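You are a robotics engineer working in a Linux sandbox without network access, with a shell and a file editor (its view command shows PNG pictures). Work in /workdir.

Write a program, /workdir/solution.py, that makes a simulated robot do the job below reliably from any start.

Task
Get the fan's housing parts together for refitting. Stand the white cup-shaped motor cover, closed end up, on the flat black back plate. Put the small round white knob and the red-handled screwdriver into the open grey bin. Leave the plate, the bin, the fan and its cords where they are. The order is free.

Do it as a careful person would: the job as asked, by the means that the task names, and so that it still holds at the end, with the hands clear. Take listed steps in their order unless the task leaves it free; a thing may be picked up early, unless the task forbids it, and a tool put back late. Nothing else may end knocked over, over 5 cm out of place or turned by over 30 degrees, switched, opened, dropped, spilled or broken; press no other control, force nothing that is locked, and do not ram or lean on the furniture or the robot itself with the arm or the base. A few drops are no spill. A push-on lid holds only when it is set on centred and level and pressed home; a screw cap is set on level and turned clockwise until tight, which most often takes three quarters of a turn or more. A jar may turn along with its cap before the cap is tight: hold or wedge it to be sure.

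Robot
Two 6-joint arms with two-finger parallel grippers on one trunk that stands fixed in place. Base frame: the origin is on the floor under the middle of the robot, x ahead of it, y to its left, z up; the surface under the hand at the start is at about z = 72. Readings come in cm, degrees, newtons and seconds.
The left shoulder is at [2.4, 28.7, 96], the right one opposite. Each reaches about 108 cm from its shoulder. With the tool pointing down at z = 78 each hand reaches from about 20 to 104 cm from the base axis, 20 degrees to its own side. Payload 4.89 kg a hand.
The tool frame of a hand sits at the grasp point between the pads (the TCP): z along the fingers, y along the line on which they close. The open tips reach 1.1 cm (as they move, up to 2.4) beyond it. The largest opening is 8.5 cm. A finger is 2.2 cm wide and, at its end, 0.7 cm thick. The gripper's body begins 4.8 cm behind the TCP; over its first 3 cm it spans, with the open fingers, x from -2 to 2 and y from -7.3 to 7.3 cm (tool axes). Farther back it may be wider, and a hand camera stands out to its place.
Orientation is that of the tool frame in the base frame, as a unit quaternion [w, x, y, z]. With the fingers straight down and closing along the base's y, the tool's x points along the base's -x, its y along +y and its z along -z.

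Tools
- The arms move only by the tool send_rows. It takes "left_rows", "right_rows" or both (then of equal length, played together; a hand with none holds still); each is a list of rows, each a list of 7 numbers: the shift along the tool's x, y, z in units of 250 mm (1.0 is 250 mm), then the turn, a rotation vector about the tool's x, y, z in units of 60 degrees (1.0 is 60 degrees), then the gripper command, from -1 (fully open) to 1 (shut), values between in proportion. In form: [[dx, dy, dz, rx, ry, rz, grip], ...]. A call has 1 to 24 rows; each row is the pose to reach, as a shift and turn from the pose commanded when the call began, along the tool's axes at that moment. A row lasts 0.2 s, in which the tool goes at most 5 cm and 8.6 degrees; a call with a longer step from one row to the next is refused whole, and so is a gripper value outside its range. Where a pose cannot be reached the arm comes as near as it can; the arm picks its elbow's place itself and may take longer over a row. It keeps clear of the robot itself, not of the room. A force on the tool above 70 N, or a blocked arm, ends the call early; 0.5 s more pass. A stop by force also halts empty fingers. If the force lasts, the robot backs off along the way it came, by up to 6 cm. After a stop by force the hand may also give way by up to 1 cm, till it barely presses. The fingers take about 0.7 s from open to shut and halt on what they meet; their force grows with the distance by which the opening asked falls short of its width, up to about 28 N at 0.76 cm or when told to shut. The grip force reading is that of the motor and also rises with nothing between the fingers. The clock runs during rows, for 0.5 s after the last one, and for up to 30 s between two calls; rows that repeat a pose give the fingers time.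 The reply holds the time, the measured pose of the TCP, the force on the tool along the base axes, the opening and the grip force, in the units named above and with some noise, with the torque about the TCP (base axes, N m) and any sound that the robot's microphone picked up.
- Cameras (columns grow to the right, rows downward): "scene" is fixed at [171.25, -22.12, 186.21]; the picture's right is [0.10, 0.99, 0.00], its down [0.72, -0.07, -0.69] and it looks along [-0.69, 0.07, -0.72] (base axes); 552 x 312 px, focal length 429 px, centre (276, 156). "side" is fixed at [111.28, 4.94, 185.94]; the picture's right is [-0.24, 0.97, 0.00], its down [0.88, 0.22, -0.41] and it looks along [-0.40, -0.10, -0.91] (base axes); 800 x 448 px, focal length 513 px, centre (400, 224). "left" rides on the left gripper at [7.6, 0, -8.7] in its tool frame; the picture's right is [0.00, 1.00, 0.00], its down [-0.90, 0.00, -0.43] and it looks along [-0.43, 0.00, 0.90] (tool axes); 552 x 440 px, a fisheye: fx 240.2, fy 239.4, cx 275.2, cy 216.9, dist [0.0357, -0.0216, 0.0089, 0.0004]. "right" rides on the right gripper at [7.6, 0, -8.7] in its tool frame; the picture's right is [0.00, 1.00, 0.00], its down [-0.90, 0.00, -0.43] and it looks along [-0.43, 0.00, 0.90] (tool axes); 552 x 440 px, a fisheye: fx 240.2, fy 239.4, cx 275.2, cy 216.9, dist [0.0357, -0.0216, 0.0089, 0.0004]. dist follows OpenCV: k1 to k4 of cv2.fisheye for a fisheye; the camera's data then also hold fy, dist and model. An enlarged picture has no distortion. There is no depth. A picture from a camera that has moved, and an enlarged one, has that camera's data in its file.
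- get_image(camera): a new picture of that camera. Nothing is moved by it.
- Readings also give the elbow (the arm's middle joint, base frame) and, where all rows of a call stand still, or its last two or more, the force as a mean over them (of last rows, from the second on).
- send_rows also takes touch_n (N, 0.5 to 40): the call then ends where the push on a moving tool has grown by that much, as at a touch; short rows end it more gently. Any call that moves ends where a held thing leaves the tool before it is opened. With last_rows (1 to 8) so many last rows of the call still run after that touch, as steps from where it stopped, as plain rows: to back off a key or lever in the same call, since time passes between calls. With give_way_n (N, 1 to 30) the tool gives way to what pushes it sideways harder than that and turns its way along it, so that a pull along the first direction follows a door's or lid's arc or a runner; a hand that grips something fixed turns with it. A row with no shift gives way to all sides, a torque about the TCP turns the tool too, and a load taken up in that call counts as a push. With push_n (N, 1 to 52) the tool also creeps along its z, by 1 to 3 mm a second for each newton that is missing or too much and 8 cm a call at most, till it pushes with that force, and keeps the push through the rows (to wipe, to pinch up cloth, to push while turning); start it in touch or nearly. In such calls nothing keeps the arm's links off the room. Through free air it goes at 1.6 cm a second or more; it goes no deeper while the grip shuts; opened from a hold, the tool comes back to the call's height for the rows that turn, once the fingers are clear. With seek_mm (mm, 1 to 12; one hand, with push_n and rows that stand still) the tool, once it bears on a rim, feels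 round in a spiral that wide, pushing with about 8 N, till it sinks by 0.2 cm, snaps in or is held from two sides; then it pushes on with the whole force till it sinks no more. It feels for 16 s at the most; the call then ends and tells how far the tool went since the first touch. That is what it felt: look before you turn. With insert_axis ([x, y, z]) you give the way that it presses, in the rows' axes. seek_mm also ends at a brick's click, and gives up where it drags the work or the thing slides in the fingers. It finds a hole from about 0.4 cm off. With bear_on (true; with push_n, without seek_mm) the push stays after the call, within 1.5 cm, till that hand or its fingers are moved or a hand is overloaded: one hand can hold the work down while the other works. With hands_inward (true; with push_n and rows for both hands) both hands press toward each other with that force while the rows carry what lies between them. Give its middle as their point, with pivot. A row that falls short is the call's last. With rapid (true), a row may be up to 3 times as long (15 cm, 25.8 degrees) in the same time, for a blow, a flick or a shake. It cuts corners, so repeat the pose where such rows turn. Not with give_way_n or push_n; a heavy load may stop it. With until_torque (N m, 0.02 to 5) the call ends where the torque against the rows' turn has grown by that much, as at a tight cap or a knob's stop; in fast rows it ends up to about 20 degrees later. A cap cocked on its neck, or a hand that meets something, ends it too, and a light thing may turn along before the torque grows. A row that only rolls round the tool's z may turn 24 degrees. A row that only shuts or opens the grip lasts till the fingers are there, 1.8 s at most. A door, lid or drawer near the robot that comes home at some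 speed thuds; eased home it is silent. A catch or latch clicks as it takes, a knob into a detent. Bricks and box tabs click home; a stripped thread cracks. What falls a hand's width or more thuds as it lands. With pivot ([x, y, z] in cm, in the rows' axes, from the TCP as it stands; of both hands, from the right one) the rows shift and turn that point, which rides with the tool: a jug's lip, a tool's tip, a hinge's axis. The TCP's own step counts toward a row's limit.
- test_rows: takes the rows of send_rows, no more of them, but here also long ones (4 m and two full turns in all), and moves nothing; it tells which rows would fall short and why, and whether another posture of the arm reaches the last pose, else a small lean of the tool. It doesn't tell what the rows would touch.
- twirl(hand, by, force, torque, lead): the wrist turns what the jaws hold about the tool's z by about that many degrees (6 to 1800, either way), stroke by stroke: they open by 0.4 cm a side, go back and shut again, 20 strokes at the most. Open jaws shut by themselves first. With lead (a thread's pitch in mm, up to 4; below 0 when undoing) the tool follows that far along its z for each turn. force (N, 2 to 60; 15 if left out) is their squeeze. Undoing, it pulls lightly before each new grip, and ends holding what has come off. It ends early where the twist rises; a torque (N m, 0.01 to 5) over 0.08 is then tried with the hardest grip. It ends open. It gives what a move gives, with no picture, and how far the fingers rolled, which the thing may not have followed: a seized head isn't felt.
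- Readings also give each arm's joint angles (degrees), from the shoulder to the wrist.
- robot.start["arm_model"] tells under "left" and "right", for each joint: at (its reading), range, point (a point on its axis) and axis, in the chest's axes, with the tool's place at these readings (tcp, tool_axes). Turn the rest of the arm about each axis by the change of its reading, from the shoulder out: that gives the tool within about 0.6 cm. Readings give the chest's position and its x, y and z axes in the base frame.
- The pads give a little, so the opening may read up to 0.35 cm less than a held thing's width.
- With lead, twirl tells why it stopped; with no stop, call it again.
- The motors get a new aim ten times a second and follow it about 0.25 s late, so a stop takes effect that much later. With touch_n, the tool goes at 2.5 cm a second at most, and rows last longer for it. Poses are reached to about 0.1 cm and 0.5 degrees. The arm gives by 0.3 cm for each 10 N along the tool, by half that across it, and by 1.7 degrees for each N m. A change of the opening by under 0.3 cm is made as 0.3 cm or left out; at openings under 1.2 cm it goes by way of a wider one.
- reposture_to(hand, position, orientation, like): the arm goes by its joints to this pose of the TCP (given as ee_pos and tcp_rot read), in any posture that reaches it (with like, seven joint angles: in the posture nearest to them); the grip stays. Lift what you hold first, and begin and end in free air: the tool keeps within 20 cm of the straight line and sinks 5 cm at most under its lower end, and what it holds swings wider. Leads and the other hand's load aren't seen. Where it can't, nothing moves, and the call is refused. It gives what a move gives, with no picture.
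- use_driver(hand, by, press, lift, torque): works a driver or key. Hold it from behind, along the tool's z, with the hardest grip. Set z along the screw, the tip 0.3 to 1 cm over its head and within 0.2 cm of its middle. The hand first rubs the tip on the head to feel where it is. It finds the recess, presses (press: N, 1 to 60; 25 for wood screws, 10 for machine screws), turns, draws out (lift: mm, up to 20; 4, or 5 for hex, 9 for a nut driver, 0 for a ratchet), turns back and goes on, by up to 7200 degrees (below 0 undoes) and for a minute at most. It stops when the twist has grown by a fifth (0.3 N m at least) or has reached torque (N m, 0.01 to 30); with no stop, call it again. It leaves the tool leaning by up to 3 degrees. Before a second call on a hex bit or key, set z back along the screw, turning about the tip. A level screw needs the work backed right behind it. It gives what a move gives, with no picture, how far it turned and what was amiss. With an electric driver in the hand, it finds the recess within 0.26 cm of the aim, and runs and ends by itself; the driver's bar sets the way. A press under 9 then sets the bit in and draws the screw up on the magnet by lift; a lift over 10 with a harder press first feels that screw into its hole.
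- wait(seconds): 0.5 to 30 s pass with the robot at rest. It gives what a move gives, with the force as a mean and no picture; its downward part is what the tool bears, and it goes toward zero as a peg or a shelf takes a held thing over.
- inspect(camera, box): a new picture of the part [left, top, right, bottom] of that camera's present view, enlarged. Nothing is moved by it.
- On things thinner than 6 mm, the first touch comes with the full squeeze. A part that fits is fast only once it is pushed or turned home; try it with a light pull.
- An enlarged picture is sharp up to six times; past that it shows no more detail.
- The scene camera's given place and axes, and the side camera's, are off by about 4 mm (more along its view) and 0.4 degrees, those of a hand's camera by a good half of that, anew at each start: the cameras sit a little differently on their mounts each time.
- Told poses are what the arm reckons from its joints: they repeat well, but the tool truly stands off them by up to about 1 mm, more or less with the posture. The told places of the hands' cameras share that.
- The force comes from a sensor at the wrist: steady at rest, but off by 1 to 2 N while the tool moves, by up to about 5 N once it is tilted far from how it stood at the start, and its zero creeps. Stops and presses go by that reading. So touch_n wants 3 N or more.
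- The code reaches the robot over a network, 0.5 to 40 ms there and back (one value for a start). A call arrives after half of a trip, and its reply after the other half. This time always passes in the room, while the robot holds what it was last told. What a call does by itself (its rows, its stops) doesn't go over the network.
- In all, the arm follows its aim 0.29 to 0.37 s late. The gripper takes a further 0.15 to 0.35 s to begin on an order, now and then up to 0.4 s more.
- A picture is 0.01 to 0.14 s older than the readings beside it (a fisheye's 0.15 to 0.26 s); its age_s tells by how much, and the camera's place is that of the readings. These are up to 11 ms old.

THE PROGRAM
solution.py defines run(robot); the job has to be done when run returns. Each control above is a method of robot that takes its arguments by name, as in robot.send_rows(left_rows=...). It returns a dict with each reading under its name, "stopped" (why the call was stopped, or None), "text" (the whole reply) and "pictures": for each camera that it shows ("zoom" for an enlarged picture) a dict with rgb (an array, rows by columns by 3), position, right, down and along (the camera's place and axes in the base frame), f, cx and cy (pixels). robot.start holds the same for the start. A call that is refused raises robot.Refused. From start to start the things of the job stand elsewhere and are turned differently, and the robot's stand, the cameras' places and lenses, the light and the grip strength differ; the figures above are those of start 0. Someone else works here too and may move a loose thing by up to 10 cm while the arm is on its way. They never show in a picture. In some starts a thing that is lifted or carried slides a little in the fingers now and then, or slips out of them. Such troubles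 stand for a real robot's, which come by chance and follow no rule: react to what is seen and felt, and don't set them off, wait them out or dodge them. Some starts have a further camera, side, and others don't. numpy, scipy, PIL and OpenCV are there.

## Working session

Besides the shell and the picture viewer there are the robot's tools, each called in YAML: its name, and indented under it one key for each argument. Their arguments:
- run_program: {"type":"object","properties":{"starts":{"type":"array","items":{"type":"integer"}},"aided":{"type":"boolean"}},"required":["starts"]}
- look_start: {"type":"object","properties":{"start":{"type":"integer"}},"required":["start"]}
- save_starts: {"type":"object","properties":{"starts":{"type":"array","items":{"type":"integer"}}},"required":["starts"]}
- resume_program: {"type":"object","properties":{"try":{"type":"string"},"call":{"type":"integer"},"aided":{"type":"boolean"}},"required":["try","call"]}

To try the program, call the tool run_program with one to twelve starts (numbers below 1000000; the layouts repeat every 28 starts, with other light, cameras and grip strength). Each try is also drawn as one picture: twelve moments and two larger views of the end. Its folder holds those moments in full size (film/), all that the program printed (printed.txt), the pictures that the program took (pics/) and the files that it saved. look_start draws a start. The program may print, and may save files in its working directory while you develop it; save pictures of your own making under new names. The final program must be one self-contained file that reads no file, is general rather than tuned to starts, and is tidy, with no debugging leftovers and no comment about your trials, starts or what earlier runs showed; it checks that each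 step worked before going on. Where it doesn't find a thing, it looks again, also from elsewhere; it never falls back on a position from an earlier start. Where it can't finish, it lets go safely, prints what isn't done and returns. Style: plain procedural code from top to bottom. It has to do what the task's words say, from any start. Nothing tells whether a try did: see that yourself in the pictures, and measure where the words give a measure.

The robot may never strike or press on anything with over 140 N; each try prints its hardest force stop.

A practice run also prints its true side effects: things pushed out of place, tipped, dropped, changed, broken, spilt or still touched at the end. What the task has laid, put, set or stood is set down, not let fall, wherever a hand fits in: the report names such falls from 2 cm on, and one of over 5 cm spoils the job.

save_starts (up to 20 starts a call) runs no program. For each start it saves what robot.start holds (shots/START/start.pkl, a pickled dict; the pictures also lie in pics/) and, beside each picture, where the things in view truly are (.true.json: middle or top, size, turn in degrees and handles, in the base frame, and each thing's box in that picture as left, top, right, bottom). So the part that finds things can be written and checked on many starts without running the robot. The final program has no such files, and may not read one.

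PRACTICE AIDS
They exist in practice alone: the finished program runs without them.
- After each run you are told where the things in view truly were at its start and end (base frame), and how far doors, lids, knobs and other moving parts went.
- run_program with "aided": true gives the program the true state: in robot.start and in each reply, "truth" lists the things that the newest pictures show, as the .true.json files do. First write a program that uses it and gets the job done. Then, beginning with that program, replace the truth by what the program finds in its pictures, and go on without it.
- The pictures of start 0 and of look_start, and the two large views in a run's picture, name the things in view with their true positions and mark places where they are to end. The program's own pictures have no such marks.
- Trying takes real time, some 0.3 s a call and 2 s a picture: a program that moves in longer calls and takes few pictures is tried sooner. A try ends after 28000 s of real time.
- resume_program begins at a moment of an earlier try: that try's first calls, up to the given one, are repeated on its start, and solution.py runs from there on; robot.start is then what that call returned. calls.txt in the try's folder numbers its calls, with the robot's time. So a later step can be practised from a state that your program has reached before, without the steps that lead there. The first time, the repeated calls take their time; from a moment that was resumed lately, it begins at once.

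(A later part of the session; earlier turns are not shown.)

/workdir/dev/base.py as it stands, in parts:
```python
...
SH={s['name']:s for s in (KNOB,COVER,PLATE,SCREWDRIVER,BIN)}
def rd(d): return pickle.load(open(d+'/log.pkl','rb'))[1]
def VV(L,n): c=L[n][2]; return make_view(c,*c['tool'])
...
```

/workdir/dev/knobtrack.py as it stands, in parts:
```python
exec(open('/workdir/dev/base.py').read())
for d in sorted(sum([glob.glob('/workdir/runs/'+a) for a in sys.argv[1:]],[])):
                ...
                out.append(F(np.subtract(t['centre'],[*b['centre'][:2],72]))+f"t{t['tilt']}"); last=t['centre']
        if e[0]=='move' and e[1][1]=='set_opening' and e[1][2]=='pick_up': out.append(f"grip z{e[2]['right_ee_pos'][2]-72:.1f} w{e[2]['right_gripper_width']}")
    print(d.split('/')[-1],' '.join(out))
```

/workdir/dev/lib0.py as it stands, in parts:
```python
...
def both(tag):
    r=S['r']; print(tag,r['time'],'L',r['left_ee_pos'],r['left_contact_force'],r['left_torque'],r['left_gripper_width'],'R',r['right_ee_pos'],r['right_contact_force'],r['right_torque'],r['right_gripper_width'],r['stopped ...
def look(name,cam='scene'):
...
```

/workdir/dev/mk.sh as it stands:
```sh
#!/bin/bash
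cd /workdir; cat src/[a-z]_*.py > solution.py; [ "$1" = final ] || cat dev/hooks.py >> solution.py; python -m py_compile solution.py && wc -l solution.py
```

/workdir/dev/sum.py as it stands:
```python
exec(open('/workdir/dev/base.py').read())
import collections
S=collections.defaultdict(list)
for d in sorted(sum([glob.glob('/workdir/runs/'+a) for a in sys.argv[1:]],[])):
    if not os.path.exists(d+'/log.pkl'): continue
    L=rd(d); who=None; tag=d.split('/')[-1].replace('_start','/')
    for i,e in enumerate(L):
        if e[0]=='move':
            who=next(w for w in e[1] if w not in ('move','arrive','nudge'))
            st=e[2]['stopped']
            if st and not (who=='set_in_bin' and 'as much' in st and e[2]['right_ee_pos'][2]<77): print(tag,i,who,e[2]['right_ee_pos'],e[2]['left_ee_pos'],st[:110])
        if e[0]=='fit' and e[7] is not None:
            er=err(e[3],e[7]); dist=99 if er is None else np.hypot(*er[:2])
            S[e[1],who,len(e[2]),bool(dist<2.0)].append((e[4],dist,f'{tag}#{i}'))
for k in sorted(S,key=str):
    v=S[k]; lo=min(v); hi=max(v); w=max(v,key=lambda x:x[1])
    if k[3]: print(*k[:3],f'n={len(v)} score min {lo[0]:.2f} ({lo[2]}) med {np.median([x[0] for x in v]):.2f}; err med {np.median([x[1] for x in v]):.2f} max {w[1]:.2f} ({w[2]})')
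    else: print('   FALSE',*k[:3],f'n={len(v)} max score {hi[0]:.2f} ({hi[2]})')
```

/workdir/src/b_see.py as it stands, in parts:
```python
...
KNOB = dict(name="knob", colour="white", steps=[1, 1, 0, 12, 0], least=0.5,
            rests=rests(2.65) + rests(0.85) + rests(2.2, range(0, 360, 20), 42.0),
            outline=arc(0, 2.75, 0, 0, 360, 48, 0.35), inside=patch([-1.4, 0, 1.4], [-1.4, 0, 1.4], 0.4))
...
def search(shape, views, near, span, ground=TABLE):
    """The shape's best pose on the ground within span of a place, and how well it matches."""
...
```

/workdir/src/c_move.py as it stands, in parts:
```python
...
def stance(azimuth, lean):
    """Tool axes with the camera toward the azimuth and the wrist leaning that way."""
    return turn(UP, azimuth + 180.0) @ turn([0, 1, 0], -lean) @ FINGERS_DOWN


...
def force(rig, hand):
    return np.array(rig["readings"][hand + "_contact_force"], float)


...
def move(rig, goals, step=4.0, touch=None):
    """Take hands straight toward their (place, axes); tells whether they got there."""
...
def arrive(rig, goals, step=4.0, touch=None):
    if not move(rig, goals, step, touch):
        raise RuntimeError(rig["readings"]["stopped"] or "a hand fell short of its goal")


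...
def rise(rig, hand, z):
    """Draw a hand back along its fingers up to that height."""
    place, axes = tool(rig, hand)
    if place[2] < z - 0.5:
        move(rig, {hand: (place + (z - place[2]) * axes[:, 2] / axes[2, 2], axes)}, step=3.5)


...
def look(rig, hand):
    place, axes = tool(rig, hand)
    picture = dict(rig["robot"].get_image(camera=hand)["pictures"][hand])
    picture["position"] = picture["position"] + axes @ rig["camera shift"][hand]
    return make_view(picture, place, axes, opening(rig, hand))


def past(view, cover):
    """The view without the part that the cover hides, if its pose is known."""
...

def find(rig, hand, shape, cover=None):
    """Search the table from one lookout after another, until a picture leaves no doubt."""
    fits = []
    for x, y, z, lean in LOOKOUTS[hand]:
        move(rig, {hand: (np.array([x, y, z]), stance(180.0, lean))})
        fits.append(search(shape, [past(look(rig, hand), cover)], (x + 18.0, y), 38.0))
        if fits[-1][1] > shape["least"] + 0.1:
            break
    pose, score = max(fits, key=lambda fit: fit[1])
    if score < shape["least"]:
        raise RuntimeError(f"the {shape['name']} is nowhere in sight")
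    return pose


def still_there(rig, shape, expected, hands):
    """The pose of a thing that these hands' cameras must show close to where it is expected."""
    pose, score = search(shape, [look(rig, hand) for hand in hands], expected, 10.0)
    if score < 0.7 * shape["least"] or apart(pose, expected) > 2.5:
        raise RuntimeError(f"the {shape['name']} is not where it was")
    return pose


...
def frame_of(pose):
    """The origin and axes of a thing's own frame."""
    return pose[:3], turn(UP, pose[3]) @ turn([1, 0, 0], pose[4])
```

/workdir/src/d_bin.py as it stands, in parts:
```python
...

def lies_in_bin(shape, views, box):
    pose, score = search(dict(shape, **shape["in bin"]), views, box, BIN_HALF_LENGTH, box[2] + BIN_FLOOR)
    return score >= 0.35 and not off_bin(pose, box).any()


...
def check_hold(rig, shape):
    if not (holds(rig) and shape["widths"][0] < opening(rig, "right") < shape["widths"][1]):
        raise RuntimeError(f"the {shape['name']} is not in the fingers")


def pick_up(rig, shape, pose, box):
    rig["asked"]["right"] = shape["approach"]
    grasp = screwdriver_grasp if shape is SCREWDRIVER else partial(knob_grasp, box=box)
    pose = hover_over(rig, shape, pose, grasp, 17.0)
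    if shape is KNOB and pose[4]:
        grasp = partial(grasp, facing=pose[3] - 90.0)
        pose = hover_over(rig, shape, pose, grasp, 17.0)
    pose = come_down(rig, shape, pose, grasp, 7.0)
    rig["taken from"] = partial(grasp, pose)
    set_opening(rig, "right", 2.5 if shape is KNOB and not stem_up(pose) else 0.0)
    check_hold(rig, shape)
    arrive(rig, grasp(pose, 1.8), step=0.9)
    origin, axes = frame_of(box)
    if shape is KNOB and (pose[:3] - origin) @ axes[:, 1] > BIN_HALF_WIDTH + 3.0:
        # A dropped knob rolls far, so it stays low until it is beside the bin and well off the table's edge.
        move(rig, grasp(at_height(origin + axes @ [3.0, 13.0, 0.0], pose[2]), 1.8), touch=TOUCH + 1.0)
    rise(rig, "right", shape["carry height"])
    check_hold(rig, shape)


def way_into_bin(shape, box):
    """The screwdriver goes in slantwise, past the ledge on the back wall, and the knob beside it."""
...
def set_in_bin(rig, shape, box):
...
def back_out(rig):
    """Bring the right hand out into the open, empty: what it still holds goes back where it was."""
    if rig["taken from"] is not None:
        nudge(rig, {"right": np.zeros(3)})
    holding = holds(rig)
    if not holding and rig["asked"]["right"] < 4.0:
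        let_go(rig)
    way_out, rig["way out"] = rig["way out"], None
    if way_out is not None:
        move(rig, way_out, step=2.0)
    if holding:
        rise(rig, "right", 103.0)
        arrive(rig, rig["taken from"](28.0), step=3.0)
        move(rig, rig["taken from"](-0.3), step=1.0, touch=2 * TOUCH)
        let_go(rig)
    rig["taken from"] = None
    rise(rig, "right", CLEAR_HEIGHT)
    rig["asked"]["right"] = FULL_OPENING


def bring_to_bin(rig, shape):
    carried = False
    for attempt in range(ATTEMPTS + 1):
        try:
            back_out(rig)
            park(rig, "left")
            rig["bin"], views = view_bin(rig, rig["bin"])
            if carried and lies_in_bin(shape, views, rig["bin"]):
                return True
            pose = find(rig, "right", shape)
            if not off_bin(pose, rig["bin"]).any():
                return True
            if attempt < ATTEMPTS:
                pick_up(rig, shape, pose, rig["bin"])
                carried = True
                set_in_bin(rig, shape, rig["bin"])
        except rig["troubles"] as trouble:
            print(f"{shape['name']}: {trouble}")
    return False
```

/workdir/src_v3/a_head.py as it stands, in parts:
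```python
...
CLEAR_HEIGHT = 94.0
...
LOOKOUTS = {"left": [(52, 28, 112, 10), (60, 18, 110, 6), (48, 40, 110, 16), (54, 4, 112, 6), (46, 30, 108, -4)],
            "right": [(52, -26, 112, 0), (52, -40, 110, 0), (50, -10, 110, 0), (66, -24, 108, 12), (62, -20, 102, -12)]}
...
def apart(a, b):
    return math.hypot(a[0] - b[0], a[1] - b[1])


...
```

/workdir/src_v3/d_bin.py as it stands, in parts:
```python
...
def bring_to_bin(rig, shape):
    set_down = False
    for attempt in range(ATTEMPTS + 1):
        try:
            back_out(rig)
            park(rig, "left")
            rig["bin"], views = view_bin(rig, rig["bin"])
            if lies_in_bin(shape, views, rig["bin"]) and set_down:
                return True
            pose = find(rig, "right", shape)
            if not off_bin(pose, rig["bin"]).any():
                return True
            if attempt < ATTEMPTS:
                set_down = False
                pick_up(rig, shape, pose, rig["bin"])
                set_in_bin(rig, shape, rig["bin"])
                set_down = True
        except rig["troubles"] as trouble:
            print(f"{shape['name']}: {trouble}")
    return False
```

```bash
cd /workdir; python - <<'E'
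p='src/c_move.py'; s=open(p).read()
a=s.index("def find("); b=s.index("def still_there")
s=s[:a]+'''def find(rig, hand, shape, cover=None):
    """Search the table from one lookout after another; a doubtful match gains from each other one that agrees."""
    fits = []
    for x, y, z, lean in LOOKOUTS[hand]:
        move(rig, {hand: (np.array([x, y, z]), stance(180.0, lean))})
        pose, score = search(shape, [past(look(rig, hand), cover)], (x + 18.0, y), 38.0)
        if score > shape["least"] + 0.1:
            return pose
        if score > 0.7 * shape["least"]:
            fits.append((pose, score))
    scores = [score + 0.1 * sum(apart(pose, other) < 2.0 for other, _ in fits if other is not pose) for pose, score in fits]
    if max(scores, default=0.0) < shape["least"]:
        raise RuntimeError(f"the {shape['name']} is nowhere in sight")
    return fits[np.argmax(scores)][0]


'''+s[b:]
open(p,'w').write(s)
p='src/d_bin.py'; s=open(p).read()
s=s.replace('''def lies_in_bin(shape, views, box):''','''def lies_in_bin(shape, views, box, least):''')
s=s.replace("return score >= 0.35 and","return score >= least and")
s=s.replace("    carried = False\n    for attempt","    set_down = False\n    for attempt")
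s=s.replace('''if carried and lies_in_bin(shape, views, rig["bin"]):''','''if attempt and lies_in_bin(shape, views, rig["bin"], 0.28 if set_down else 0.42):''')
s=s.replace('''                pick_up(rig, shape, pose, rig["bin"])
                carried = True
                set_in_bin(rig, shape, rig["bin"])
''','''                set_down = False
                pick_up(rig, shape, pose, rig["bin"])
                set_in_bin(rig, shape, rig["bin"])
                set_down = True
''')
open(p,'w').write(s)
E
dev/mk.sh
cat > dev/t16.py <<'E'
exec(open('/workdir/dev/base.py').read())
out=[]
for d in sorted(glob.glob('/workdir/runs/02[4-9]*')):
    if not os.path.exists(d+'/log.pkl'): continue
    L=[e for e in rd(d) if e[0]=='move']
    for a,b in zip(L,L[1:]):
        if 'rise' in b[1] and ('pick_up' in b[1] or b[1][1:]==['rise','rise']) and 2.9<b[2]['right_gripper_width']<3.3:
            out.append((np.linalg.norm(np.subtract(b[2]['right_contact_force'],a[2]['right_contact_force'])),d[-11:]))
print([f'{a:.1f}' for a,b in sorted(out)])
E
python dev/t16.py
cat > dev/res.py <<'E'
# short report of runs: printed lines and the in-tool place of held things
import glob,sys,re,os
for d in sorted(sum([glob.glob('/workdir/runs/'+a) for a in sys.argv[1:]],[])):
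    if not os.path.exists(d+'/trace.txt'): continue
    t=open(d+'/trace.txt').read()
    h=re.findall(r'held#\d+ (\S+).*? in tool (\[.*?\]) tilt (\d+)',t)
    print(d.split('/')[-1],' '.join(f'{n[0]}{p}t{k}' for n,p,k in h),'|',open(d+'/printed.txt').read().replace('\n','; ')[:200])
E
```

```text
913 solution.py
['0.1', '0.2', '0.2', '0.3', '0.3', '0.4', '0.4', '0.4', '0.4', '0.4', '0.5', '0.5', '0.5', '0.5', '0.7', '0.7', '0.7', '0.7', '0.7', '0.7', '0.7', '0.8', '0.8', '1.1', '1.3', '1.6', '1.6', '1.7', '1.7', '4.0']
```

run_program:
  starts: [68,69,70,71,72,73,74,75,76,77,78,79]
  aided: true

```text
start 68: the program ran to its end; ended at 202 s after 107 calls; force stops 0; side effects: none; picture: runs/027_start68/film.png
truly, at the start (base frame, cm): motor cover middle [48.6, 35.5, 79.3], turned -144.0 degrees; back plate middle [49.4, 8.5, 72.4], turned 166.0 degrees; speed knob middle [47.1, -15.7, 73.7], turned -29.0 degrees; parts bin middle [57.4, -30.1, 78.7], turned -89.0 degrees; cross-head screwdriver middle [87.5, -9.4, 73.3], turned 93.0 degrees; pivot bolt middle [73.3, 13.9, 72.5], turned -93.0 degrees; pivot nut middle [75.0, 17.1, 72.3], turned -70.0 degrees; front guard middle [94.3, 17.9, 93.0], turned 18.0 degrees; swing cord toggle middle [81.1, -15.0, 72.5], turned -98.0 degrees
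truly, at the end (base frame, cm): motor cover middle [51.0, 14.0, 79.8], turned -144.0 degrees; back plate middle [49.4, 8.5, 72.4], turned 166.0 degrees; speed knob middle [54.9, -26.0, 74.3], turned -15.0 degrees; parts bin middle [57.3, -29.7, 78.6], turned -89.0 degrees; cross-head screwdriver middle [57.7, -32.1, 74.0], turned 72.0 degrees
truly, parts that move: fan rotor turns from 0 (shut) to 360 (open) degrees: 0 at the start, 0 to 0 on the way, 0 at the end; fan base turns from -8 (shut) to 25 (open) degrees: 0 at the start, 0 to 0 on the way, 0 at the end; swivel neck turns from -40 (shut) to 40 (open) degrees: -24.6 at the start, -24.6 to -24.6 on the way, -24.6 at the end
Done.

start 69: the program ran to its end; ended at 254 s after 123 calls; force stops 0; side effects: none; picture: runs/027_start69/film.png
truly, at the start (base frame, cm): motor cover middle [68.6, 39.6, 79.3], turned -33.0 degrees; back plate middle [64.6, -12.7, 72.4], turned -92.0 degrees; speed knob middle [67.8, -28.5, 73.7], turned -163.0 degrees; parts bin middle [72.4, -45.1, 78.7], turned -89.0 degrees; cross-head screwdriver middle [102.5, -24.4, 73.3], turned 93.0 degrees
truly, at the end (base frame, cm): motor cover middle [58.3, -12.8, 79.8], turned -38.0 degrees; back plate middle [64.6, -12.7, 72.4], turned -92.0 degrees; speed knob middle [72.0, -42.3, 74.5], turned -160.0 degrees; parts bin middle [72.6, -45.0, 78.6], turned -89.0 degrees; cross-head screwdriver middle [72.7, -47.2, 73.9], turned 72.0 degrees
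truly, parts that move: fan base turns from -8 (shut) to 25 (open) degrees: 0 at the start, 0 to 0 on the way, 0 at the end; fan rotor turns from 0 (shut) to 360 (open) degrees: 0 at the start, 0 to 0 on the way, 0 at the end; swivel neck turns from -40 (shut) to 40 (open) degrees: -24.6 at the start, -24.6 to -24.6 on the way, -24.6 at the end
Done.

start 70: the program ran to its end; ended at 240 s after 126 calls; force stops 0; side effects: none; picture: runs/027_start70/film.png
truly, at the start (base frame, cm): motor cover middle [69.7, 32.1, 79.3], turned -38.0 degrees; back plate middle [59.9, 0.7, 72.4], turned 30.0 degrees; speed knob middle [67.3, -25.2, 73.7], turned 152.0 degrees; parts bin middle [67.4, -40.1, 78.7], turned -89.0 degrees; cross-head screwdriver middle [97.5, -19.4, 73.3], turned 93.0 degrees
truly, at the end (base frame, cm): motor cover middle [62.8, -4.9, 79.8], turned -39.0 degrees; back plate middle [59.9, 0.7, 72.4], turned 30.0 degrees; speed knob middle [64.6, -36.6, 74.3], turned 141.0 degrees; parts bin middle [67.3, -39.8, 78.6], turned -89.0 degrees; cross-head screwdriver middle [67.5, -42.3, 74.0], turned 72.0 degrees
truly, parts that move: fan rotor turns from 0 (shut) to 360 (open) degrees: 0 at the start, 0 to 0 on the way, 0 at the end; fan base turns from -8 (shut) to 25 (open) degrees: 0 at the start, 0 to 0 on the way, 0 at the end; swivel neck turns from -40 (shut) to 40 (open) degrees: -24.6 at the start, -24.6 to -24.6 on the way, -24.6 at the end
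Done.

start 71: the program ran to its end; ended at 236 s after 124 calls; force stops 0; side effects: none; picture: runs/027_start71/film.png
truly, at the start (base frame, cm): motor cover middle [58.4, 40.1, 79.3], turned -97.0 degrees; back plate middle [64.8, 14.7, 72.4], turned 159.0 degrees; speed knob middle [72.3, -14.7, 73.7], turned -140.0 degrees; parts bin middle [72.4, -30.1, 78.7], turned -89.0 degrees; cross-head screwdriver middle [102.5, -9.4, 73.3], turned 93.0 degrees
truly, at the end (base frame, cm): motor cover middle [66.9, 20.2, 79.8], turned -99.0 degrees; back plate middle [64.8, 14.7, 72.4], turned 159.0 degrees; speed knob middle [69.2, -26.2, 74.3], turned -131.0 degrees; parts bin middle [72.4, -29.8, 78.6], turned -89.0 degrees; cross-head screwdriver middle [72.5, -32.2, 74.0], turned 72.0 degrees
truly, parts that move: fan base turns from -8 (shut) to 25 (open) degrees: 0 at the start, 0 to 0 on the way, 0 at the end; fan rotor turns from 0 (shut) to 360 (open) degrees: 0 at the start, 0 to 0 on the way, 0 at the end; swivel neck turns from -40 (shut) to 40 (open) degrees: -24.6 at the start, -24.6 to -24.6 on the way, -24.6 at the end
Done.

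start 72: the program ran to its end; ended at 246 s after 125 calls; force stops 0; side effects: none; picture: runs/027_start72/film.png
truly, at the start (base frame, cm): motor cover middle [61.0, 23.9, 79.3], turned -65.0 degrees; back plate middle [43.1, -0.9, 72.4], turned 2.0 degrees; speed knob middle [43.0, -20.9, 73.7], turned -3.0 degrees; parts bin middle [57.4, -40.1, 78.7], turned -89.0 degrees; cross-head screwdriver middle [87.5, -19.4, 73.3], turned 93.0 degrees; front guard middle [94.3, 7.9, 93.0], turned 18.0 degrees
truly, at the end (base frame, cm): motor cover middle [43.3, -7.2, 79.8], turned -70.0 degrees; back plate middle [43.1, -0.9, 72.4], turned 2.0 degrees; speed knob middle [54.6, -36.3, 74.3], turned 4.0 degrees; parts bin middle [57.4, -39.8, 78.6], turned -89.0 degrees; cross-head screwdriver middle [57.7, -42.2, 74.0], turned 72.0 degrees
truly, parts that move: fan base turns from -8 (shut) to 25 (open) degrees: 0 at the start, 0 to 0 on the way, 0 at the end; fan rotor turns from 0 (shut) to 360 (open) degrees: 0 at the start, 0 to 0 on the way, 0 at the end; swivel neck turns from -40 (shut) to 40 (open) degrees: -24.6 at the start, -24.6 to -24.6 on the way, -24.6 at the end
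Done.

start 73: the program ran to its end; ended at 232 s after 121 calls; force stops 0; side effects: none; picture: runs/027_start73/film.png
truly, at the start (base frame, cm): motor cover middle [50.9, 53.9, 79.3], turned -74.0 degrees; back plate middle [50.8, 15.7, 72.4], turned 113.0 degrees; speed knob middle [44.8, -15.3, 73.7], turned -135.0 degrees; parts bin middle [57.4, -30.1, 78.7], turned -89.0 degrees; cross-head screwdriver middle [87.5, -9.4, 73.3], turned 93.0 degrees; swing cord toggle middle [81.1, -15.0, 72.5], turned -98.0 degrees; mains cord middle [85.0, -12.8, 73.1]
truly, at the end (base frame, cm): motor cover middle [56.5, 17.9, 79.8], turned -74.0 degrees; back plate middle [50.8, 15.7, 72.4], turned 113.0 degrees; speed knob middle [56.3, -27.1, 74.5], turned -140.0 degrees; parts bin middle [57.4, -29.8, 78.6], turned -89.0 degrees; cross-head screwdriver middle [57.5, -32.0, 74.0], turned 72.0 degrees
truly, parts that move: fan rotor turns from 0 (shut) to 360 (open) degrees: 0 at the start, 0 to 0 on the way, 0 at the end; fan base turns from -8 (shut) to 25 (open) degrees: 0 at the start, 0 to 0 on the way, 0 at the end; swivel neck turns from -40 (shut) to 40 (open) degrees: -24.6 at the start, -24.6 to -24.6 on the way, -24.6 at the end
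Done.

start 74: the program ran to its end; ended at 265 s after 132 calls; force stops 0; side effects: none; picture: runs/027_start74/film.png
truly, at the start (base frame, cm): motor cover middle [47.6, 33.7, 79.3], turned 37.0 degrees; back plate middle [44.6, 0.8, 72.4], turned 10.0 degrees; speed knob middle [41.4, -24.9, 73.7], turned -85.0 degrees; parts bin middle [52.4, -45.1, 78.7], turned -89.0 degrees; cross-head screwdriver middle [82.5, -24.4, 73.3], turned 93.0 degrees; front guard middle [89.3, 2.9, 93.0], turned 18.0 degrees; swing cord toggle middle [76.1, -30.0, 72.5], turned -98.0 degrees; mains cord middle [80.0, -27.8, 73.1]; fan rotor middle [91.5, 2.8, 89.9], turned to 0.0 degrees (shut 0.0, open 360.0)
truly, at the end (base frame, cm): motor cover middle [45.4, -5.5, 79.8], turned 26.0 degrees; back plate middle [44.6, 0.8, 72.4], turned 10.0 degrees; speed knob middle [50.3, -41.5, 74.3], turned -84.0 degrees; parts bin middle [52.4, -44.8, 78.6], turned -89.0 degrees; cross-head screwdriver middle [52.6, -47.0, 74.0], turned 72.0 degrees
truly, parts that move: fan rotor turns from 0 (shut) to 360 (open) degrees: 0 at the start, 0 to 0 on the way, 0 at the end; fan base turns from -8 (shut) to 25 (open) degrees: 0 at the start, 0 to 0 on the way, 0 at the end; swivel neck turns from -40 (shut) to 40 (open) degrees: -24.6 at the start, -24.6 to -24.6 on the way, -24.6 at the end
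motor cover: the motor cover is not where it was
Done.

start 75: the program ran to its end; ended at 236 s after 123 calls; force stops 0; side effects: none; picture: runs/027_start75/film.png
truly, at the start (base frame, cm): motor cover middle [60.6, 19.6, 79.3], turned -84.0 degrees; back plate middle [47.4, -3.2, 72.4], turned 33.0 degrees; speed knob middle [52.0, -26.6, 73.7], turned 155.0 degrees; parts bin middle [57.4, -40.1, 78.7], turned -89.0 degrees; cross-head screwdriver middle [87.5, -19.4, 73.3], turned 93.0 degrees
truly, at the end (base frame, cm): motor cover middle [50.9, -8.5, 79.8], turned -81.0 degrees; back plate middle [47.4, -3.1, 72.4], turned 33.0 degrees; speed knob middle [55.0, -36.4, 74.5], turned 158.0 degrees; parts bin middle [57.6, -40.0, 78.6], turned -89.0 degrees; cross-head screwdriver middle [57.7, -42.2, 73.9], turned 71.0 degrees
truly, parts that move: fan rotor turns from 0 (shut) to 360 (open) degrees: 0 at the start, 0 to 0 on the way, 0 at the end; fan base turns from -8 (shut) to 25 (open) degrees: 0 at the start, 0 to 0 on the way, 0 at the end; swivel neck turns from -40 (shut) to 40 (open) degrees: -24.6 at the start, -24.6 to -24.6 on the way, -24.6 at the end
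Done.

start 76: the program ran to its end; ended at 254 s after 131 calls; force stops 0; side effects: none; picture: runs/027_start76/film.png
truly, at the start (base frame, cm): motor cover middle [61.2, 39.8, 79.3], turned -66.0 degrees; back plate middle [64.4, 10.7, 72.4], turned -65.0 degrees; speed knob middle [51.7, -18.5, 73.7], turned 49.0 degrees; parts bin middle [67.4, -35.1, 78.7], turned -89.0 degrees; cross-head screwdriver middle [97.5, -14.4, 73.3], turned 93.0 degrees
truly, at the end (base frame, cm): motor cover middle [59.1, 8.0, 79.8], turned -68.0 degrees; back plate middle [64.4, 10.7, 72.4], turned -65.0 degrees; speed knob middle [66.7, -31.2, 74.5], turned 32.0 degrees; parts bin middle [67.6, -35.0, 78.6], turned -89.0 degrees; cross-head screwdriver middle [67.8, -37.1, 73.9], turned 72.0 degrees
truly, parts that move: fan base turns from -8 (shut) to 25 (open) degrees: 0 at the start, 0 to 0 on the way, 0 at the end; fan rotor turns from 0 (shut) to 360 (open) degrees: 0 at the start, 0 to 0 on the way, 0 at the end; swivel neck turns from -40 (shut) to 40 (open) degrees: -24.6 at the start, -24.6 to -24.6 on the way, -24.6 at the end
Done.

start 77: the program ran to its end; ended at 243 s after 124 calls; force stops 0; side effects: none; picture: runs/027_start77/film.png
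truly, at the start (base frame, cm): motor cover middle [75.0, 48.9, 79.3], turned -81.0 degrees; back plate middle [67.0, 22.3, 72.4], turned 25.0 degrees; speed knob middle [68.4, -11.9, 73.7], turned 130.0 degrees; parts bin middle [72.4, -30.1, 78.7], turned -89.0 degrees; cross-head screwdriver middle [102.5, -9.4, 73.3], turned 93.0 degrees
truly, at the end (base frame, cm): motor cover middle [69.4, 16.4, 79.8], turned -81.0 degrees; back plate middle [67.0, 22.3, 72.4], turned 25.0 degrees; speed knob middle [71.2, -26.9, 74.6], turned 131.0 degrees; parts bin middle [72.5, -30.1, 78.6], turned -89.0 degrees; cross-head screwdriver middle [72.8, -32.3, 73.9], turned 72.0 degrees
truly, parts that move: fan rotor turns from 0 (shut) to 360 (open) degrees: 0 at the start, 0 to 0 on the way, 0 at the end; fan base turns from -8 (shut) to 25 (open) degrees: 0 at the start, 0 to 0 on the way, 0 at the end; swivel neck turns from -40 (shut) to 40 (open) degrees: -24.6 at the start, -24.6 to -24.6 on the way, -24.6 at the end
Done.

start 78: the program ran to its end; ended at 234 s after 127 calls; force stops 0; side effects: none; picture: runs/027_start78/film.png
truly, at the start (base frame, cm): motor cover middle [61.4, 38.3, 79.3], turned -45.0 degrees; back plate middle [56.1, 7.1, 72.4], turned -100.0 degrees; speed knob middle [46.3, -9.3, 73.7], turned -53.0 degrees; parts bin middle [62.4, -35.1, 78.7], turned -89.0 degrees; cross-head screwdriver middle [92.5, -14.4, 73.3], turned 93.0 degrees
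truly, at the end (base frame, cm): motor cover middle [50.0, 8.1, 79.8], turned -48.0 degrees; back plate middle [56.1, 7.1, 72.4], turned -100.0 degrees; speed knob middle [61.3, -31.9, 74.6], turned 98.0 degrees; parts bin middle [62.6, -35.1, 78.6], turned -89.0 degrees; cross-head screwdriver middle [62.7, -37.2, 73.9], turned 72.0 degrees
truly, parts that move: fan rotor turns from 0 (shut) to 360 (open) degrees: 0 at the start, 0 to 0 on the way, 0 at the end; fan base turns from -8 (shut) to 25 (open) degrees: 0 at the start, 0 to 0 on the way, 0 at the end; swivel neck turns from -40 (shut) to 40 (open) degrees: -24.6 at the start, -24.6 to -24.6 on the way, -24.6 at the end
Done.

start 79: the program ran to its end; ended at 249 s after 124 calls; force stops 0; side effects: none; picture: runs/027_start79/film.png
truly, at the start (base frame, cm): motor cover middle [58.9, 51.6, 79.3], turned -79.0 degrees; back plate middle [48.4, 5.1, 72.4], turned 58.0 degrees; speed knob middle [47.1, -13.1, 73.7], turned 33.0 degrees; parts bin middle [57.4, -30.1, 78.7], turned -89.0 degrees; cross-head screwdriver middle [87.5, -9.4, 73.3], turned 93.0 degrees; front guard middle [94.3, 17.9, 93.0], turned 18.0 degrees
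truly, at the end (base frame, cm): motor cover middle [53.7, 1.6, 79.8], turned -80.0 degrees; back plate middle [48.4, 5.1, 72.4], turned 58.0 degrees; speed knob middle [56.3, -26.9, 74.5], turned 33.0 degrees; parts bin middle [57.3, -29.8, 78.6], turned -89.0 degrees; cross-head screwdriver middle [57.7, -32.2, 74.0], turned 72.0 degrees
truly, parts that move: fan base turns from -8 (shut) to 25 (open) degrees: 0 at the start, 0 to 0 on the way, 0 at the end; fan rotor turns from 0 (shut) to 360 (open) degrees: 0 at the start, 0 to 0 on the way, 0 at the end; swivel neck turns from -40 (shut) to 40 (open) degrees: -24.6 at the start, -24.6 to -24.6 on the way, -24.6 at the end
Done.
```

```bash
cd /workdir; python - <<'E'
p='src/d_bin.py'; s=open(p).read()
s=s.replace('''    origin, axes = frame_of(box)
    if shape is KNOB and (pose''','''    load = force(rig, "right")
    origin, axes = frame_of(box)
    if shape is KNOB and (pose''')
s=s.replace('''    rise(rig, "right", shape["carry height"])
    check_hold(rig, shape)
''','''    rise(rig, "right", shape["carry height"])
    check_hold(rig, shape)
    if np.linalg.norm(force(rig, "right") - load) > 3.0:
        raise RuntimeError(f"the {shape['name']} has caught on something")
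''')
s=s.replace('''        rise(rig, "right", 103.0)
        arrive(rig, rig["taken from"](28.0), step=3.0)''','''        rise(rig, "right", CLEAR_HEIGHT)
        arrive(rig, rig["taken from"](21.0), step=3.0)''')
open(p,'w').write(s)
E
dev/mk.sh; python dev/res.py '027*'; python dev/sum.py '027*'
```

```text
916 solution.py
027_start68 c[-4.70 -0.06 2.60]t93 s[0.05 0.02 -0.07]t14 | Done.; 
027_start69 c[-4.57 -0.05 3.11]t96 s[-0.06 -0.07 0.14]t7 | Done.; 
027_start70 c[-4.42 0.02 3.51]t98 s[-0.41 -0.05 0.16]t8 | Done.; 
027_start71 c[-4.72 0.08 2.60]t94 s[-0.01 0.09 0.14]t15 | Done.; 
027_start72 c[-4.72 -0.06 2.65]t94 s[-0.06 0.03 0.16]t10 | Done.; 
027_start73 c[-4.64 -0.01 2.69]t94 s[-0.11 0.04 0.10]t15 | Done.; 
027_start74 c[-4.68 0.10 2.68]t94 s[-0.17 -0.00 0.18]t10 | motor cover: the motor cover is not where it was; Done.; 
027_start75 c[-4.65 -0.04 2.65]t94 s[-0.12 -0.11 0.19]t13 | Done.; 
027_start76 c[-4.69 -0.03 2.55]t94 s[-0.15 0.05 0.08]t17 | Done.; 
027_start77 c[-4.73 0.01 2.72]t94 s[0.11 0.04 0.21]t9 | Done.; 
027_start78 c[-4.65 0.03 2.66]t94 s[0.20 -0.05 1.81]t168 | Done.; 
027_start79 c[-4.73 -0.04 2.67]t94 s[-0.07 -0.01 0.17]t14 | Done.; 
back plate find 1 n=12 score min 0.78 (027/78#85) med 0.85; err med 0.18 max 0.51 (027/70#81)
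back plate view_plate 1 n=36 score min 0.60 (027/78#158) med 0.84; err med 0.20 max 0.38 (027/74#123)
bin find 1 n=12 score min 0.53 (027/69#3) med 0.64; err med 0.24 max 1.21 (027/76#3)
bin set_in_bin 1 n=24 score min 0.45 (027/72#25) med 0.53; err med 0.25 max 0.73 (027/75#25)
bin view_bin 2 n=48 score min 0.46 (027/79#70) med 0.56; err med 0.10 max 0.43 (027/79#70)
knob come_down 1 n=14 score min 0.46 (027/78#51) med 0.66; err med 0.15 max 0.99 (027/78#51)
   FALSE knob find 1 n=2 max score 0.42 (027/76#80)
knob find 1 n=16 score min 0.45 (027/76#77) med 0.75; err med 0.64 max 1.09 (027/71#45)
knob hover_over 1 n=12 score min 0.63 (027/69#48) med 0.73; err med 0.09 max 0.23 (027/72#51)
   FALSE knob view_bin 2 n=1 max score 0.26 (027/76#71)
knob view_bin 2 n=11 score min 0.50 (027/71#71) med 0.57; err med 0.17 max 0.27 (027/69#71)
motor cover come_down 1 n=12 score min 0.63 (027/77#94) med 0.76; err med 0.22 max 0.36 (027/78#100)
motor cover come_down 2 n=12 score min 0.47 (027/70#122) med 0.58; err med 0.16 max 0.33 (027/70#122)
   FALSE motor cover find 1 n=1 max score 0.27 (027/69#145)
motor cover find 1 n=42 score min 0.45 (027/70#106) med 0.58; err med 0.29 max 0.84 (027/70#152)
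motor cover hover_over 1 n=12 score min 0.63 (027/74#90) med 0.71; err med 0.28 max 0.40 (027/78#97)
motor cover hover_over 2 n=12 score min 0.43 (027/70#118) med 0.60; err med 0.16 max 0.42 (027/70#118)
   FALSE motor cover view_plate 1 n=2 max score 0.14 (027/72#84)
motor cover view_plate 1 n=34 score min 0.20 (027/69#81) med 0.59; err med 0.29 max 1.43 (027/69#81)
screwdriver come_down 1 n=12 score min 0.59 (027/73#17) med 0.60; err med 0.04 max 0.11 (027/70#17)
screwdriver find 1 n=12 score min 0.71 (027/73#11) med 0.75; err med 0.16 max 0.52 (027/69#11)
screwdriver hover_over 1 n=12 score min 0.64 (027/79#14) med 0.67; err med 0.12 max 0.19 (027/70#14)
screwdriver view_bin 2 n=12 score min 0.54 (027/71#37) med 0.59; err med 0.17 max 0.53 (027/71#37)
```

run_program:
  starts: [80,81,82,83,84,85,86,87,88,89,90,91]
  aided: true

```text
start 80: the program ran to its end; ended at 244 s after 126 calls; force stops 0; side effects: none; picture: runs/028_start80/film.png
truly, at the start (base frame, cm): motor cover middle [65.6, 31.5, 79.3], turned -87.0 degrees; back plate middle [62.2, 4.6, 72.4], turned 2.0 degrees; speed knob middle [56.3, -15.5, 73.7], turned -170.0 degrees; parts bin middle [67.4, -40.1, 78.7], turned -89.0 degrees; cross-head screwdriver middle [97.5, -19.4, 73.3], turned 93.0 degrees
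truly, at the end (base frame, cm): motor cover middle [62.6, -1.8, 79.8], turned -85.0 degrees; back plate middle [62.2, 4.6, 72.4], turned 2.0 degrees; speed knob middle [66.5, -36.9, 74.6], turned -85.0 degrees; parts bin middle [67.6, -40.0, 78.6], turned -89.0 degrees; cross-head screwdriver middle [67.7, -42.2, 73.9], turned 72.0 degrees
truly, parts that move: fan rotor turns from 0 (shut) to 360 (open) degrees: 0 at the start, 0 to 0 on the way, 0 at the end; fan base turns from -8 (shut) to 25 (open) degrees: 0 at the start, 0 to 0 on the way, 0 at the end; swivel neck turns from -40 (shut) to 40 (open) degrees: -24.6 at the start, -24.6 to -24.6 on the way, -24.6 at the end
knob: the knob is not where it was
Done.

start 81: the program ran to its end; ended at 251 s after 132 calls; force stops 0; side effects: none; picture: runs/028_start81/film.png
truly, at the start (base frame, cm): motor cover middle [70.8, 24.9, 79.3], turned -13.0 degrees; back plate middle [56.7, -3.7, 72.4], turned -11.0 degrees; speed knob middle [52.6, -28.4, 73.7], turned 16.0 degrees; parts bin middle [67.4, -45.1, 78.7], turned -89.0 degrees; cross-head screwdriver middle [97.5, -24.4, 73.3], turned 93.0 degrees
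truly, at the end (base frame, cm): motor cover middle [55.5, -9.7, 79.8], turned -11.0 degrees; back plate middle [56.7, -3.7, 72.4], turned -11.0 degrees; speed knob middle [66.4, -42.1, 74.3], turned 10.0 degrees; parts bin middle [67.4, -44.7, 78.6], turned -89.0 degrees; cross-head screwdriver middle [67.7, -47.0, 74.0], turned 72.0 degrees
truly, parts that move: clamp screw turns from 0 (shut) to 1440 (open) degrees: 720 at the start, 720 to 720 on the way, 720 at the end; fan rotor turns from 0 (shut) to 360 (open) degrees: 0 at the start, 0 to 0 on the way, 0 at the end; fan base turns from -8 (shut) to 25 (open) degrees: 0 at the start, 0 to 0 on the way, 0 at the end; swivel neck turns from -40 (shut) to 40 (open) degrees: -24.6 at the start, -24.6 to -24.5 on the way, -24.5 at the end
Done.

start 82: the program ran to its end; ended at 270 s after 141 calls; force stops 0; side effects: none; picture: runs/028_start82/film.png
truly, at the start (base frame, cm): motor cover middle [72.5, 53.2, 79.3], turned -111.0 degrees; back plate middle [72.0, 11.0, 72.4], turned 0.0 degrees; speed knob middle [68.6, -10.4, 73.7], turned 153.0 degrees; parts bin middle [72.4, -30.1, 78.7], turned -89.0 degrees; cross-head screwdriver middle [102.5, -9.4, 73.3], turned 93.0 degrees
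truly, at the end (base frame, cm): motor cover middle [71.9, 4.3, 79.8], turned -116.0 degrees; back plate middle [72.0, 11.0, 72.4], turned 0.0 degrees; speed knob middle [71.5, -26.2, 74.5], turned -76.0 degrees; parts bin middle [72.3, -29.8, 78.6], turned -89.0 degrees; cross-head screwdriver middle [72.5, -32.2, 74.0], turned 72.0 degrees
truly, parts that move: clamp screw turns from 0 (shut) to 1440 (open) degrees: 720 at the start, 720 to 720 on the way, 720 at the end; fan rotor turns from 0 (shut) to 360 (open) degrees: 0 at the start, 0 to 0 on the way, 0 at the end; fan base turns from -8 (shut) to 25 (open) degrees: 0 at the start, 0 to 0 on the way, 0 at the end; swivel neck turns from -40 (shut) to 40 (open) degrees: -24.6 at the start, -24.6 to -24.6 on the way, -24.6 at the end
knob: the knob is not where it was
Done.

start 83: the program ran to its end; ended at 245 s after 129 calls; force stops 0; side effects: none; picture: runs/028_start83/film.png
truly, at the start (base frame, cm): motor cover middle [58.4, 46.2, 79.3], turned -3.0 degrees; back plate middle [65.4, 17.2, 72.4], turned 33.0 degrees; speed knob middle [58.7, -26.7, 73.7], turned 76.0 degrees; parts bin middle [72.4, -40.1, 78.7], turned -89.0 degrees; cross-head screwdriver middle [102.5, -19.4, 73.3], turned 93.0 degrees
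truly, at the end (base frame, cm): motor cover middle [68.7, 11.8, 79.8], turned -8.0 degrees; back plate middle [65.4, 17.2, 72.4], turned 33.0 degrees; speed knob middle [69.9, -36.6, 74.3], turned 55.0 degrees; parts bin middle [72.3, -39.7, 78.6], turned -89.0 degrees; cross-head screwdriver middle [72.5, -42.1, 74.0], turned 72.0 degrees
truly, parts that move: fan rotor turns from 0 (shut) to 360 (open) degrees: 0 at the start, 0 to 0 on the way, 0 at the end; fan base turns from -8 (shut) to 25 (open) degrees: 0 at the start, 0 to 0 on the way, 0 at the end; swivel neck turns from -40 (shut) to 40 (open) degrees: -24.6 at the start, -24.6 to -24.6 on the way, -24.6 at the end
Done.

start 84: the program ran to its end; ended at 233 s after 121 calls; force stops 0; side effects: none; picture: runs/028_start84/film.png
truly, at the start (base frame, cm): motor cover middle [63.3, 28.6, 79.3], turned -35.0 degrees; back plate middle [65.6, 1.2, 72.4], turned 150.0 degrees; speed knob middle [68.9, -24.8, 73.7], turned -43.0 degrees; parts bin middle [67.4, -45.1, 78.7], turned -89.0 degrees; cross-head screwdriver middle [97.5, -24.4, 73.3], turned 93.0 degrees
truly, at the end (base frame, cm): motor cover middle [68.5, 6.3, 79.8], turned -38.0 degrees; back plate middle [65.6, 1.2, 72.4], turned 150.0 degrees; speed knob middle [66.5, -41.1, 74.5], turned -40.0 degrees; parts bin middle [67.4, -44.9, 78.6], turned -89.0 degrees; cross-head screwdriver middle [67.6, -47.1, 73.9], turned 71.0 degrees
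truly, parts that move: clamp screw turns from 0 (shut) to 1440 (open) degrees: 720 at the start, 720 to 720 on the way, 720 at the end; fan rotor turns from 0 (shut) to 360 (open) degrees: 0 at the start, 0 to 0 on the way, 0 at the end; fan base turns from -8 (shut) to 25 (open) degrees: 0 at the start, 0 to 0 on the way, 0 at the end; swivel neck turns from -40 (shut) to 40 (open) degrees: -24.6 at the start, -24.6 to -24.6 on the way, -24.6 at the end
Done.

start 85: the program ran to its end; ended at 224 s after 122 calls; force stops 0; side effects: none; picture: runs/028_start85/film.png
truly, at the start (base frame, cm): motor cover middle [63.6, 34.6, 79.3], turned 5.0 degrees; back plate middle [53.3, 8.0, 72.4], turned -71.0 degrees; speed knob middle [59.4, -18.8, 73.7], turned -111.0 degrees; parts bin middle [62.4, -40.1, 78.7], turned -89.0 degrees; cross-head screwdriver middle [92.5, -19.4, 73.3], turned 93.0 degrees; pivot bolt middle [78.3, 3.9, 72.5], turned -93.0 degrees; front guard middle [99.3, 7.9, 93.0], turned 18.0 degrees
truly, at the end (base frame, cm): motor cover middle [47.6, 6.0, 79.8], turned -8.0 degrees; back plate middle [53.3, 8.0, 72.4], turned -71.0 degrees; speed knob middle [60.6, -37.2, 74.4], turned -104.0 degrees; parts bin middle [62.3, -39.8, 78.6], turned -89.0 degrees; cross-head screwdriver middle [62.6, -42.2, 74.0], turned 72.0 degrees
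truly, parts that move: clamp screw turns from 0 (shut) to 1440 (open) degrees: 720 at the start, 720 to 720 on the way, 720 at the end; fan base turns from -8 (shut) to 25 (open) degrees: 0 at the start, 0 to 0 on the way, 0 at the end; fan rotor turns from 0 (shut) to 360 (open) degrees: 0 at the start, 0 to 0 on the way, 0 at the end; swivel neck turns from -40 (shut) to 40 (open) degrees: -24.6 at the start, -24.6 to -24.6 on the way, -24.6 at the end
Done.

start 86: the program ran to its end; ended at 242 s after 125 calls; force stops 0; side effects: none; picture: runs/028_start86/film.png
truly, at the start (base frame, cm): motor cover middle [64.0, 55.9, 79.3], turned -116.0 degrees; back plate middle [65.4, 14.7, 72.4], turned -154.0 degrees; speed knob middle [60.3, -7.7, 73.7], turned -143.0 degrees; parts bin middle [72.4, -30.1, 78.7], turned -89.0 degrees; cross-head screwdriver middle [102.5, -9.4, 73.3], turned 93.0 degrees
truly, at the end (base frame, cm): motor cover middle [62.7, 19.9, 79.8], turned -117.0 degrees; back plate middle [65.4, 14.7, 72.4], turned -154.0 degrees; speed knob middle [71.3, -26.9, 74.6], turned -142.0 degrees; parts bin middle [72.5, -30.1, 78.6], turned -89.0 degrees; cross-head screwdriver middle [72.6, -32.3, 73.9], turned 72.0 degrees
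truly, parts that move: fan rotor turns from 0 (shut) to 360 (open) degrees: 0 at the start, 0 to 0 on the way, 0 at the end; fan base turns from -8 (shut) to 25 (open) degrees: 0 at the start, 0 to 0 on the way, 0 at the end; swivel neck turns from -40 (shut) to 40 (open) degrees: -24.6 at the start, -24.6 to -24.6 on the way, -24.6 at the end
Done.

start 87: the program ran to its end; ended at 241 s after 126 calls; force stops 0; side effects: none; picture: runs/028_start87/film.png
truly, at the start (base frame, cm): motor cover middle [59.0, 43.3, 79.3], turned 30.0 degrees; back plate middle [50.8, 5.6, 72.4], turned 34.0 degrees; speed knob middle [53.6, -22.6, 73.7], turned -173.0 degrees; parts bin middle [57.4, -35.1, 78.7], turned -89.0 degrees; cross-head screwdriver middle [87.5, -14.4, 73.3], turned 93.0 degrees; front guard middle [94.3, 12.9, 93.0], turned 18.0 degrees; pivot bolt middle [73.3, 8.9, 72.5], turned -93.0 degrees
truly, at the end (base frame, cm): motor cover middle [53.7, 0.6, 79.8], turned 33.0 degrees; back plate middle [50.8, 5.6, 72.4], turned 34.0 degrees; speed knob middle [56.2, -32.0, 74.7], turned -172.0 degrees; parts bin middle [57.6, -35.0, 78.6], turned -89.0 degrees; cross-head screwdriver middle [57.8, -37.2, 73.9], turned 71.0 degrees
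truly, parts that move: fan base turns from -8 (shut) to 25 (open) degrees: 0 at the start, 0 to 0 on the way, 0 at the end; fan rotor turns from 0 (shut) to 360 (open) degrees: 0 at the start, 0 to 0 on the way, 0 at the end; swivel neck turns from -40 (shut) to 40 (open) degrees: -24.6 at the start, -24.6 to -24.6 on the way, -24.6 at the end
Done.

start 88: the program ran to its end; ended at 244 s after 121 calls; force stops 0; side effects: none; picture: runs/028_start88/film.png
truly, at the start (base frame, cm): motor cover middle [51.8, 43.2, 79.3], turned -91.0 degrees; back plate middle [47.6, 6.2, 72.4], turned 96.0 degrees; speed knob middle [41.9, -27.6, 73.7], turned -21.0 degrees; parts bin middle [57.4, -45.1, 78.7], turned -89.0 degrees; cross-head screwdriver middle [87.5, -24.4, 73.3], turned 93.0 degrees; front guard middle [94.3, 2.9, 93.0], turned 18.0 degrees
truly, at the end (base frame, cm): motor cover middle [53.6, 6.6, 79.8], turned -89.0 degrees; back plate middle [47.6, 6.2, 72.4], turned 96.0 degrees; speed knob middle [56.3, -42.2, 74.7], turned -27.0 degrees; parts bin middle [57.6, -45.1, 78.6], turned -89.0 degrees; cross-head screwdriver middle [57.7, -47.2, 73.9], turned 71.0 degrees
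truly, parts that move: fan rotor turns from 0 (shut) to 360 (open) degrees: 0 at the start, 0 to 0 on the way, 0 at the end; fan base turns from -8 (shut) to 25 (open) degrees: 0 at the start, 0 to 0 on the way, 0 at the end; swivel neck turns from -40 (shut) to 40 (open) degrees: -24.6 at the start, -24.6 to -24.6 on the way, -24.6 at the end
Done.

start 89: the program ran to its end; ended at 238 s after 122 calls; force stops 0; side effects: none; picture: runs/028_start89/film.png
truly, at the start (base frame, cm): motor cover middle [48.3, 18.6, 79.3], turned -12.0 degrees; back plate middle [50.9, -4.1, 72.4], turned -82.0 degrees; speed knob middle [47.1, -30.9, 73.7], turned -155.0 degrees; parts bin middle [57.4, -45.1, 78.7], turned -89.0 degrees; cross-head screwdriver middle [87.5, -24.4, 73.3], turned 93.0 degrees; swing cord toggle middle [81.1, -30.0, 72.5], turned -98.0 degrees
truly, at the end (base frame, cm): motor cover middle [44.7, -5.3, 79.8], turned -10.0 degrees; back plate middle [50.9, -4.1, 72.4], turned -82.0 degrees; speed knob middle [55.7, -41.8, 74.5], turned -156.0 degrees; parts bin middle [57.3, -44.7, 78.6], turned -89.0 degrees; cross-head screwdriver middle [57.5, -47.0, 74.0], turned 72.0 degrees
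truly, parts that move: fan rotor turns from 0 (shut) to 360 (open) degrees: 0 at the start, 0 to 0 on the way, 0 at the end; fan base turns from -8 (shut) to 25 (open) degrees: 0 at the start, 0 to 0 on the way, 0 at the end; swivel neck turns from -40 (shut) to 40 (open) degrees: -24.6 at the start, -24.6 to -24.6 on the way, -24.6 at the end
Done.

start 90: the program ran to its end; ended at 230 s after 122 calls; force stops 0; side effects: none; picture: runs/028_start90/film.png
truly, at the start (base frame, cm): motor cover middle [70.2, 28.7, 79.3], turned -59.0 degrees; back plate middle [64.6, 6.8, 72.4], turned 80.0 degrees; speed knob middle [69.6, -22.5, 73.7], turned -80.0 degrees; parts bin middle [67.4, -35.1, 78.7], turned -89.0 degrees; cross-head screwdriver middle [97.5, -14.4, 73.3], turned 93.0 degrees
truly, at the end (base frame, cm): motor cover middle [70.7, 5.6, 79.8], turned -58.0 degrees; back plate middle [64.6, 6.8, 72.4], turned 80.0 degrees; speed knob middle [66.0, -31.9, 74.5], turned -79.0 degrees; parts bin middle [67.3, -34.8, 78.6], turned -89.0 degrees; cross-head screwdriver middle [67.6, -37.2, 74.0], turned 72.0 degrees
truly, parts that move: fan base turns from -8 (shut) to 25 (open) degrees: 0 at the start, 0 to 0 on the way, 0 at the end; fan rotor turns from 0 (shut) to 360 (open) degrees: 0 at the start, 0 to 0 on the way, 0 at the end
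Done.

start 91: the program ran to its end; ended at 237 s after 125 calls; force stops 0; side effects: none; picture: runs/028_start91/film.png
truly, at the start (base frame, cm): motor cover middle [58.4, 40.1, 79.3], turned -149.0 degrees; back plate middle [50.9, 0.1, 72.4], turned -12.0 degrees; speed knob middle [48.8, -21.7, 73.7], turned 147.0 degrees; parts bin middle [62.4, -35.1, 78.7], turned -89.0 degrees; cross-head screwdriver middle [92.5, -14.4, 73.3], turned 93.0 degrees
truly, at the end (base frame, cm): motor cover middle [49.5, -6.4, 79.8], turned -157.0 degrees; back plate middle [50.9, 0.1, 72.4], turned -12.0 degrees; speed knob middle [61.1, -32.1, 74.5], turned 130.0 degrees; parts bin middle [62.3, -34.8, 78.6], turned -89.0 degrees; cross-head screwdriver middle [62.6, -37.2, 74.0], turned 72.0 degrees
truly, parts that move: clamp screw turns from 0 (shut) to 1440 (open) degrees: 720 at the start, 720 to 720 on the way, 720 at the end; fan base turns from -8 (shut) to 25 (open) degrees: 0 at the start, 0 to 0 on the way, 0 at the end; fan rotor turns from 0 (shut) to 360 (open) degrees: 0 at the start, 0 to 0 on the way, 0 at the end; swivel neck turns from -40 (shut) to 40 (open) degrees: -24.6 at the start, -24.6 to -24.6 on the way, -24.6 at the end
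Done.
```

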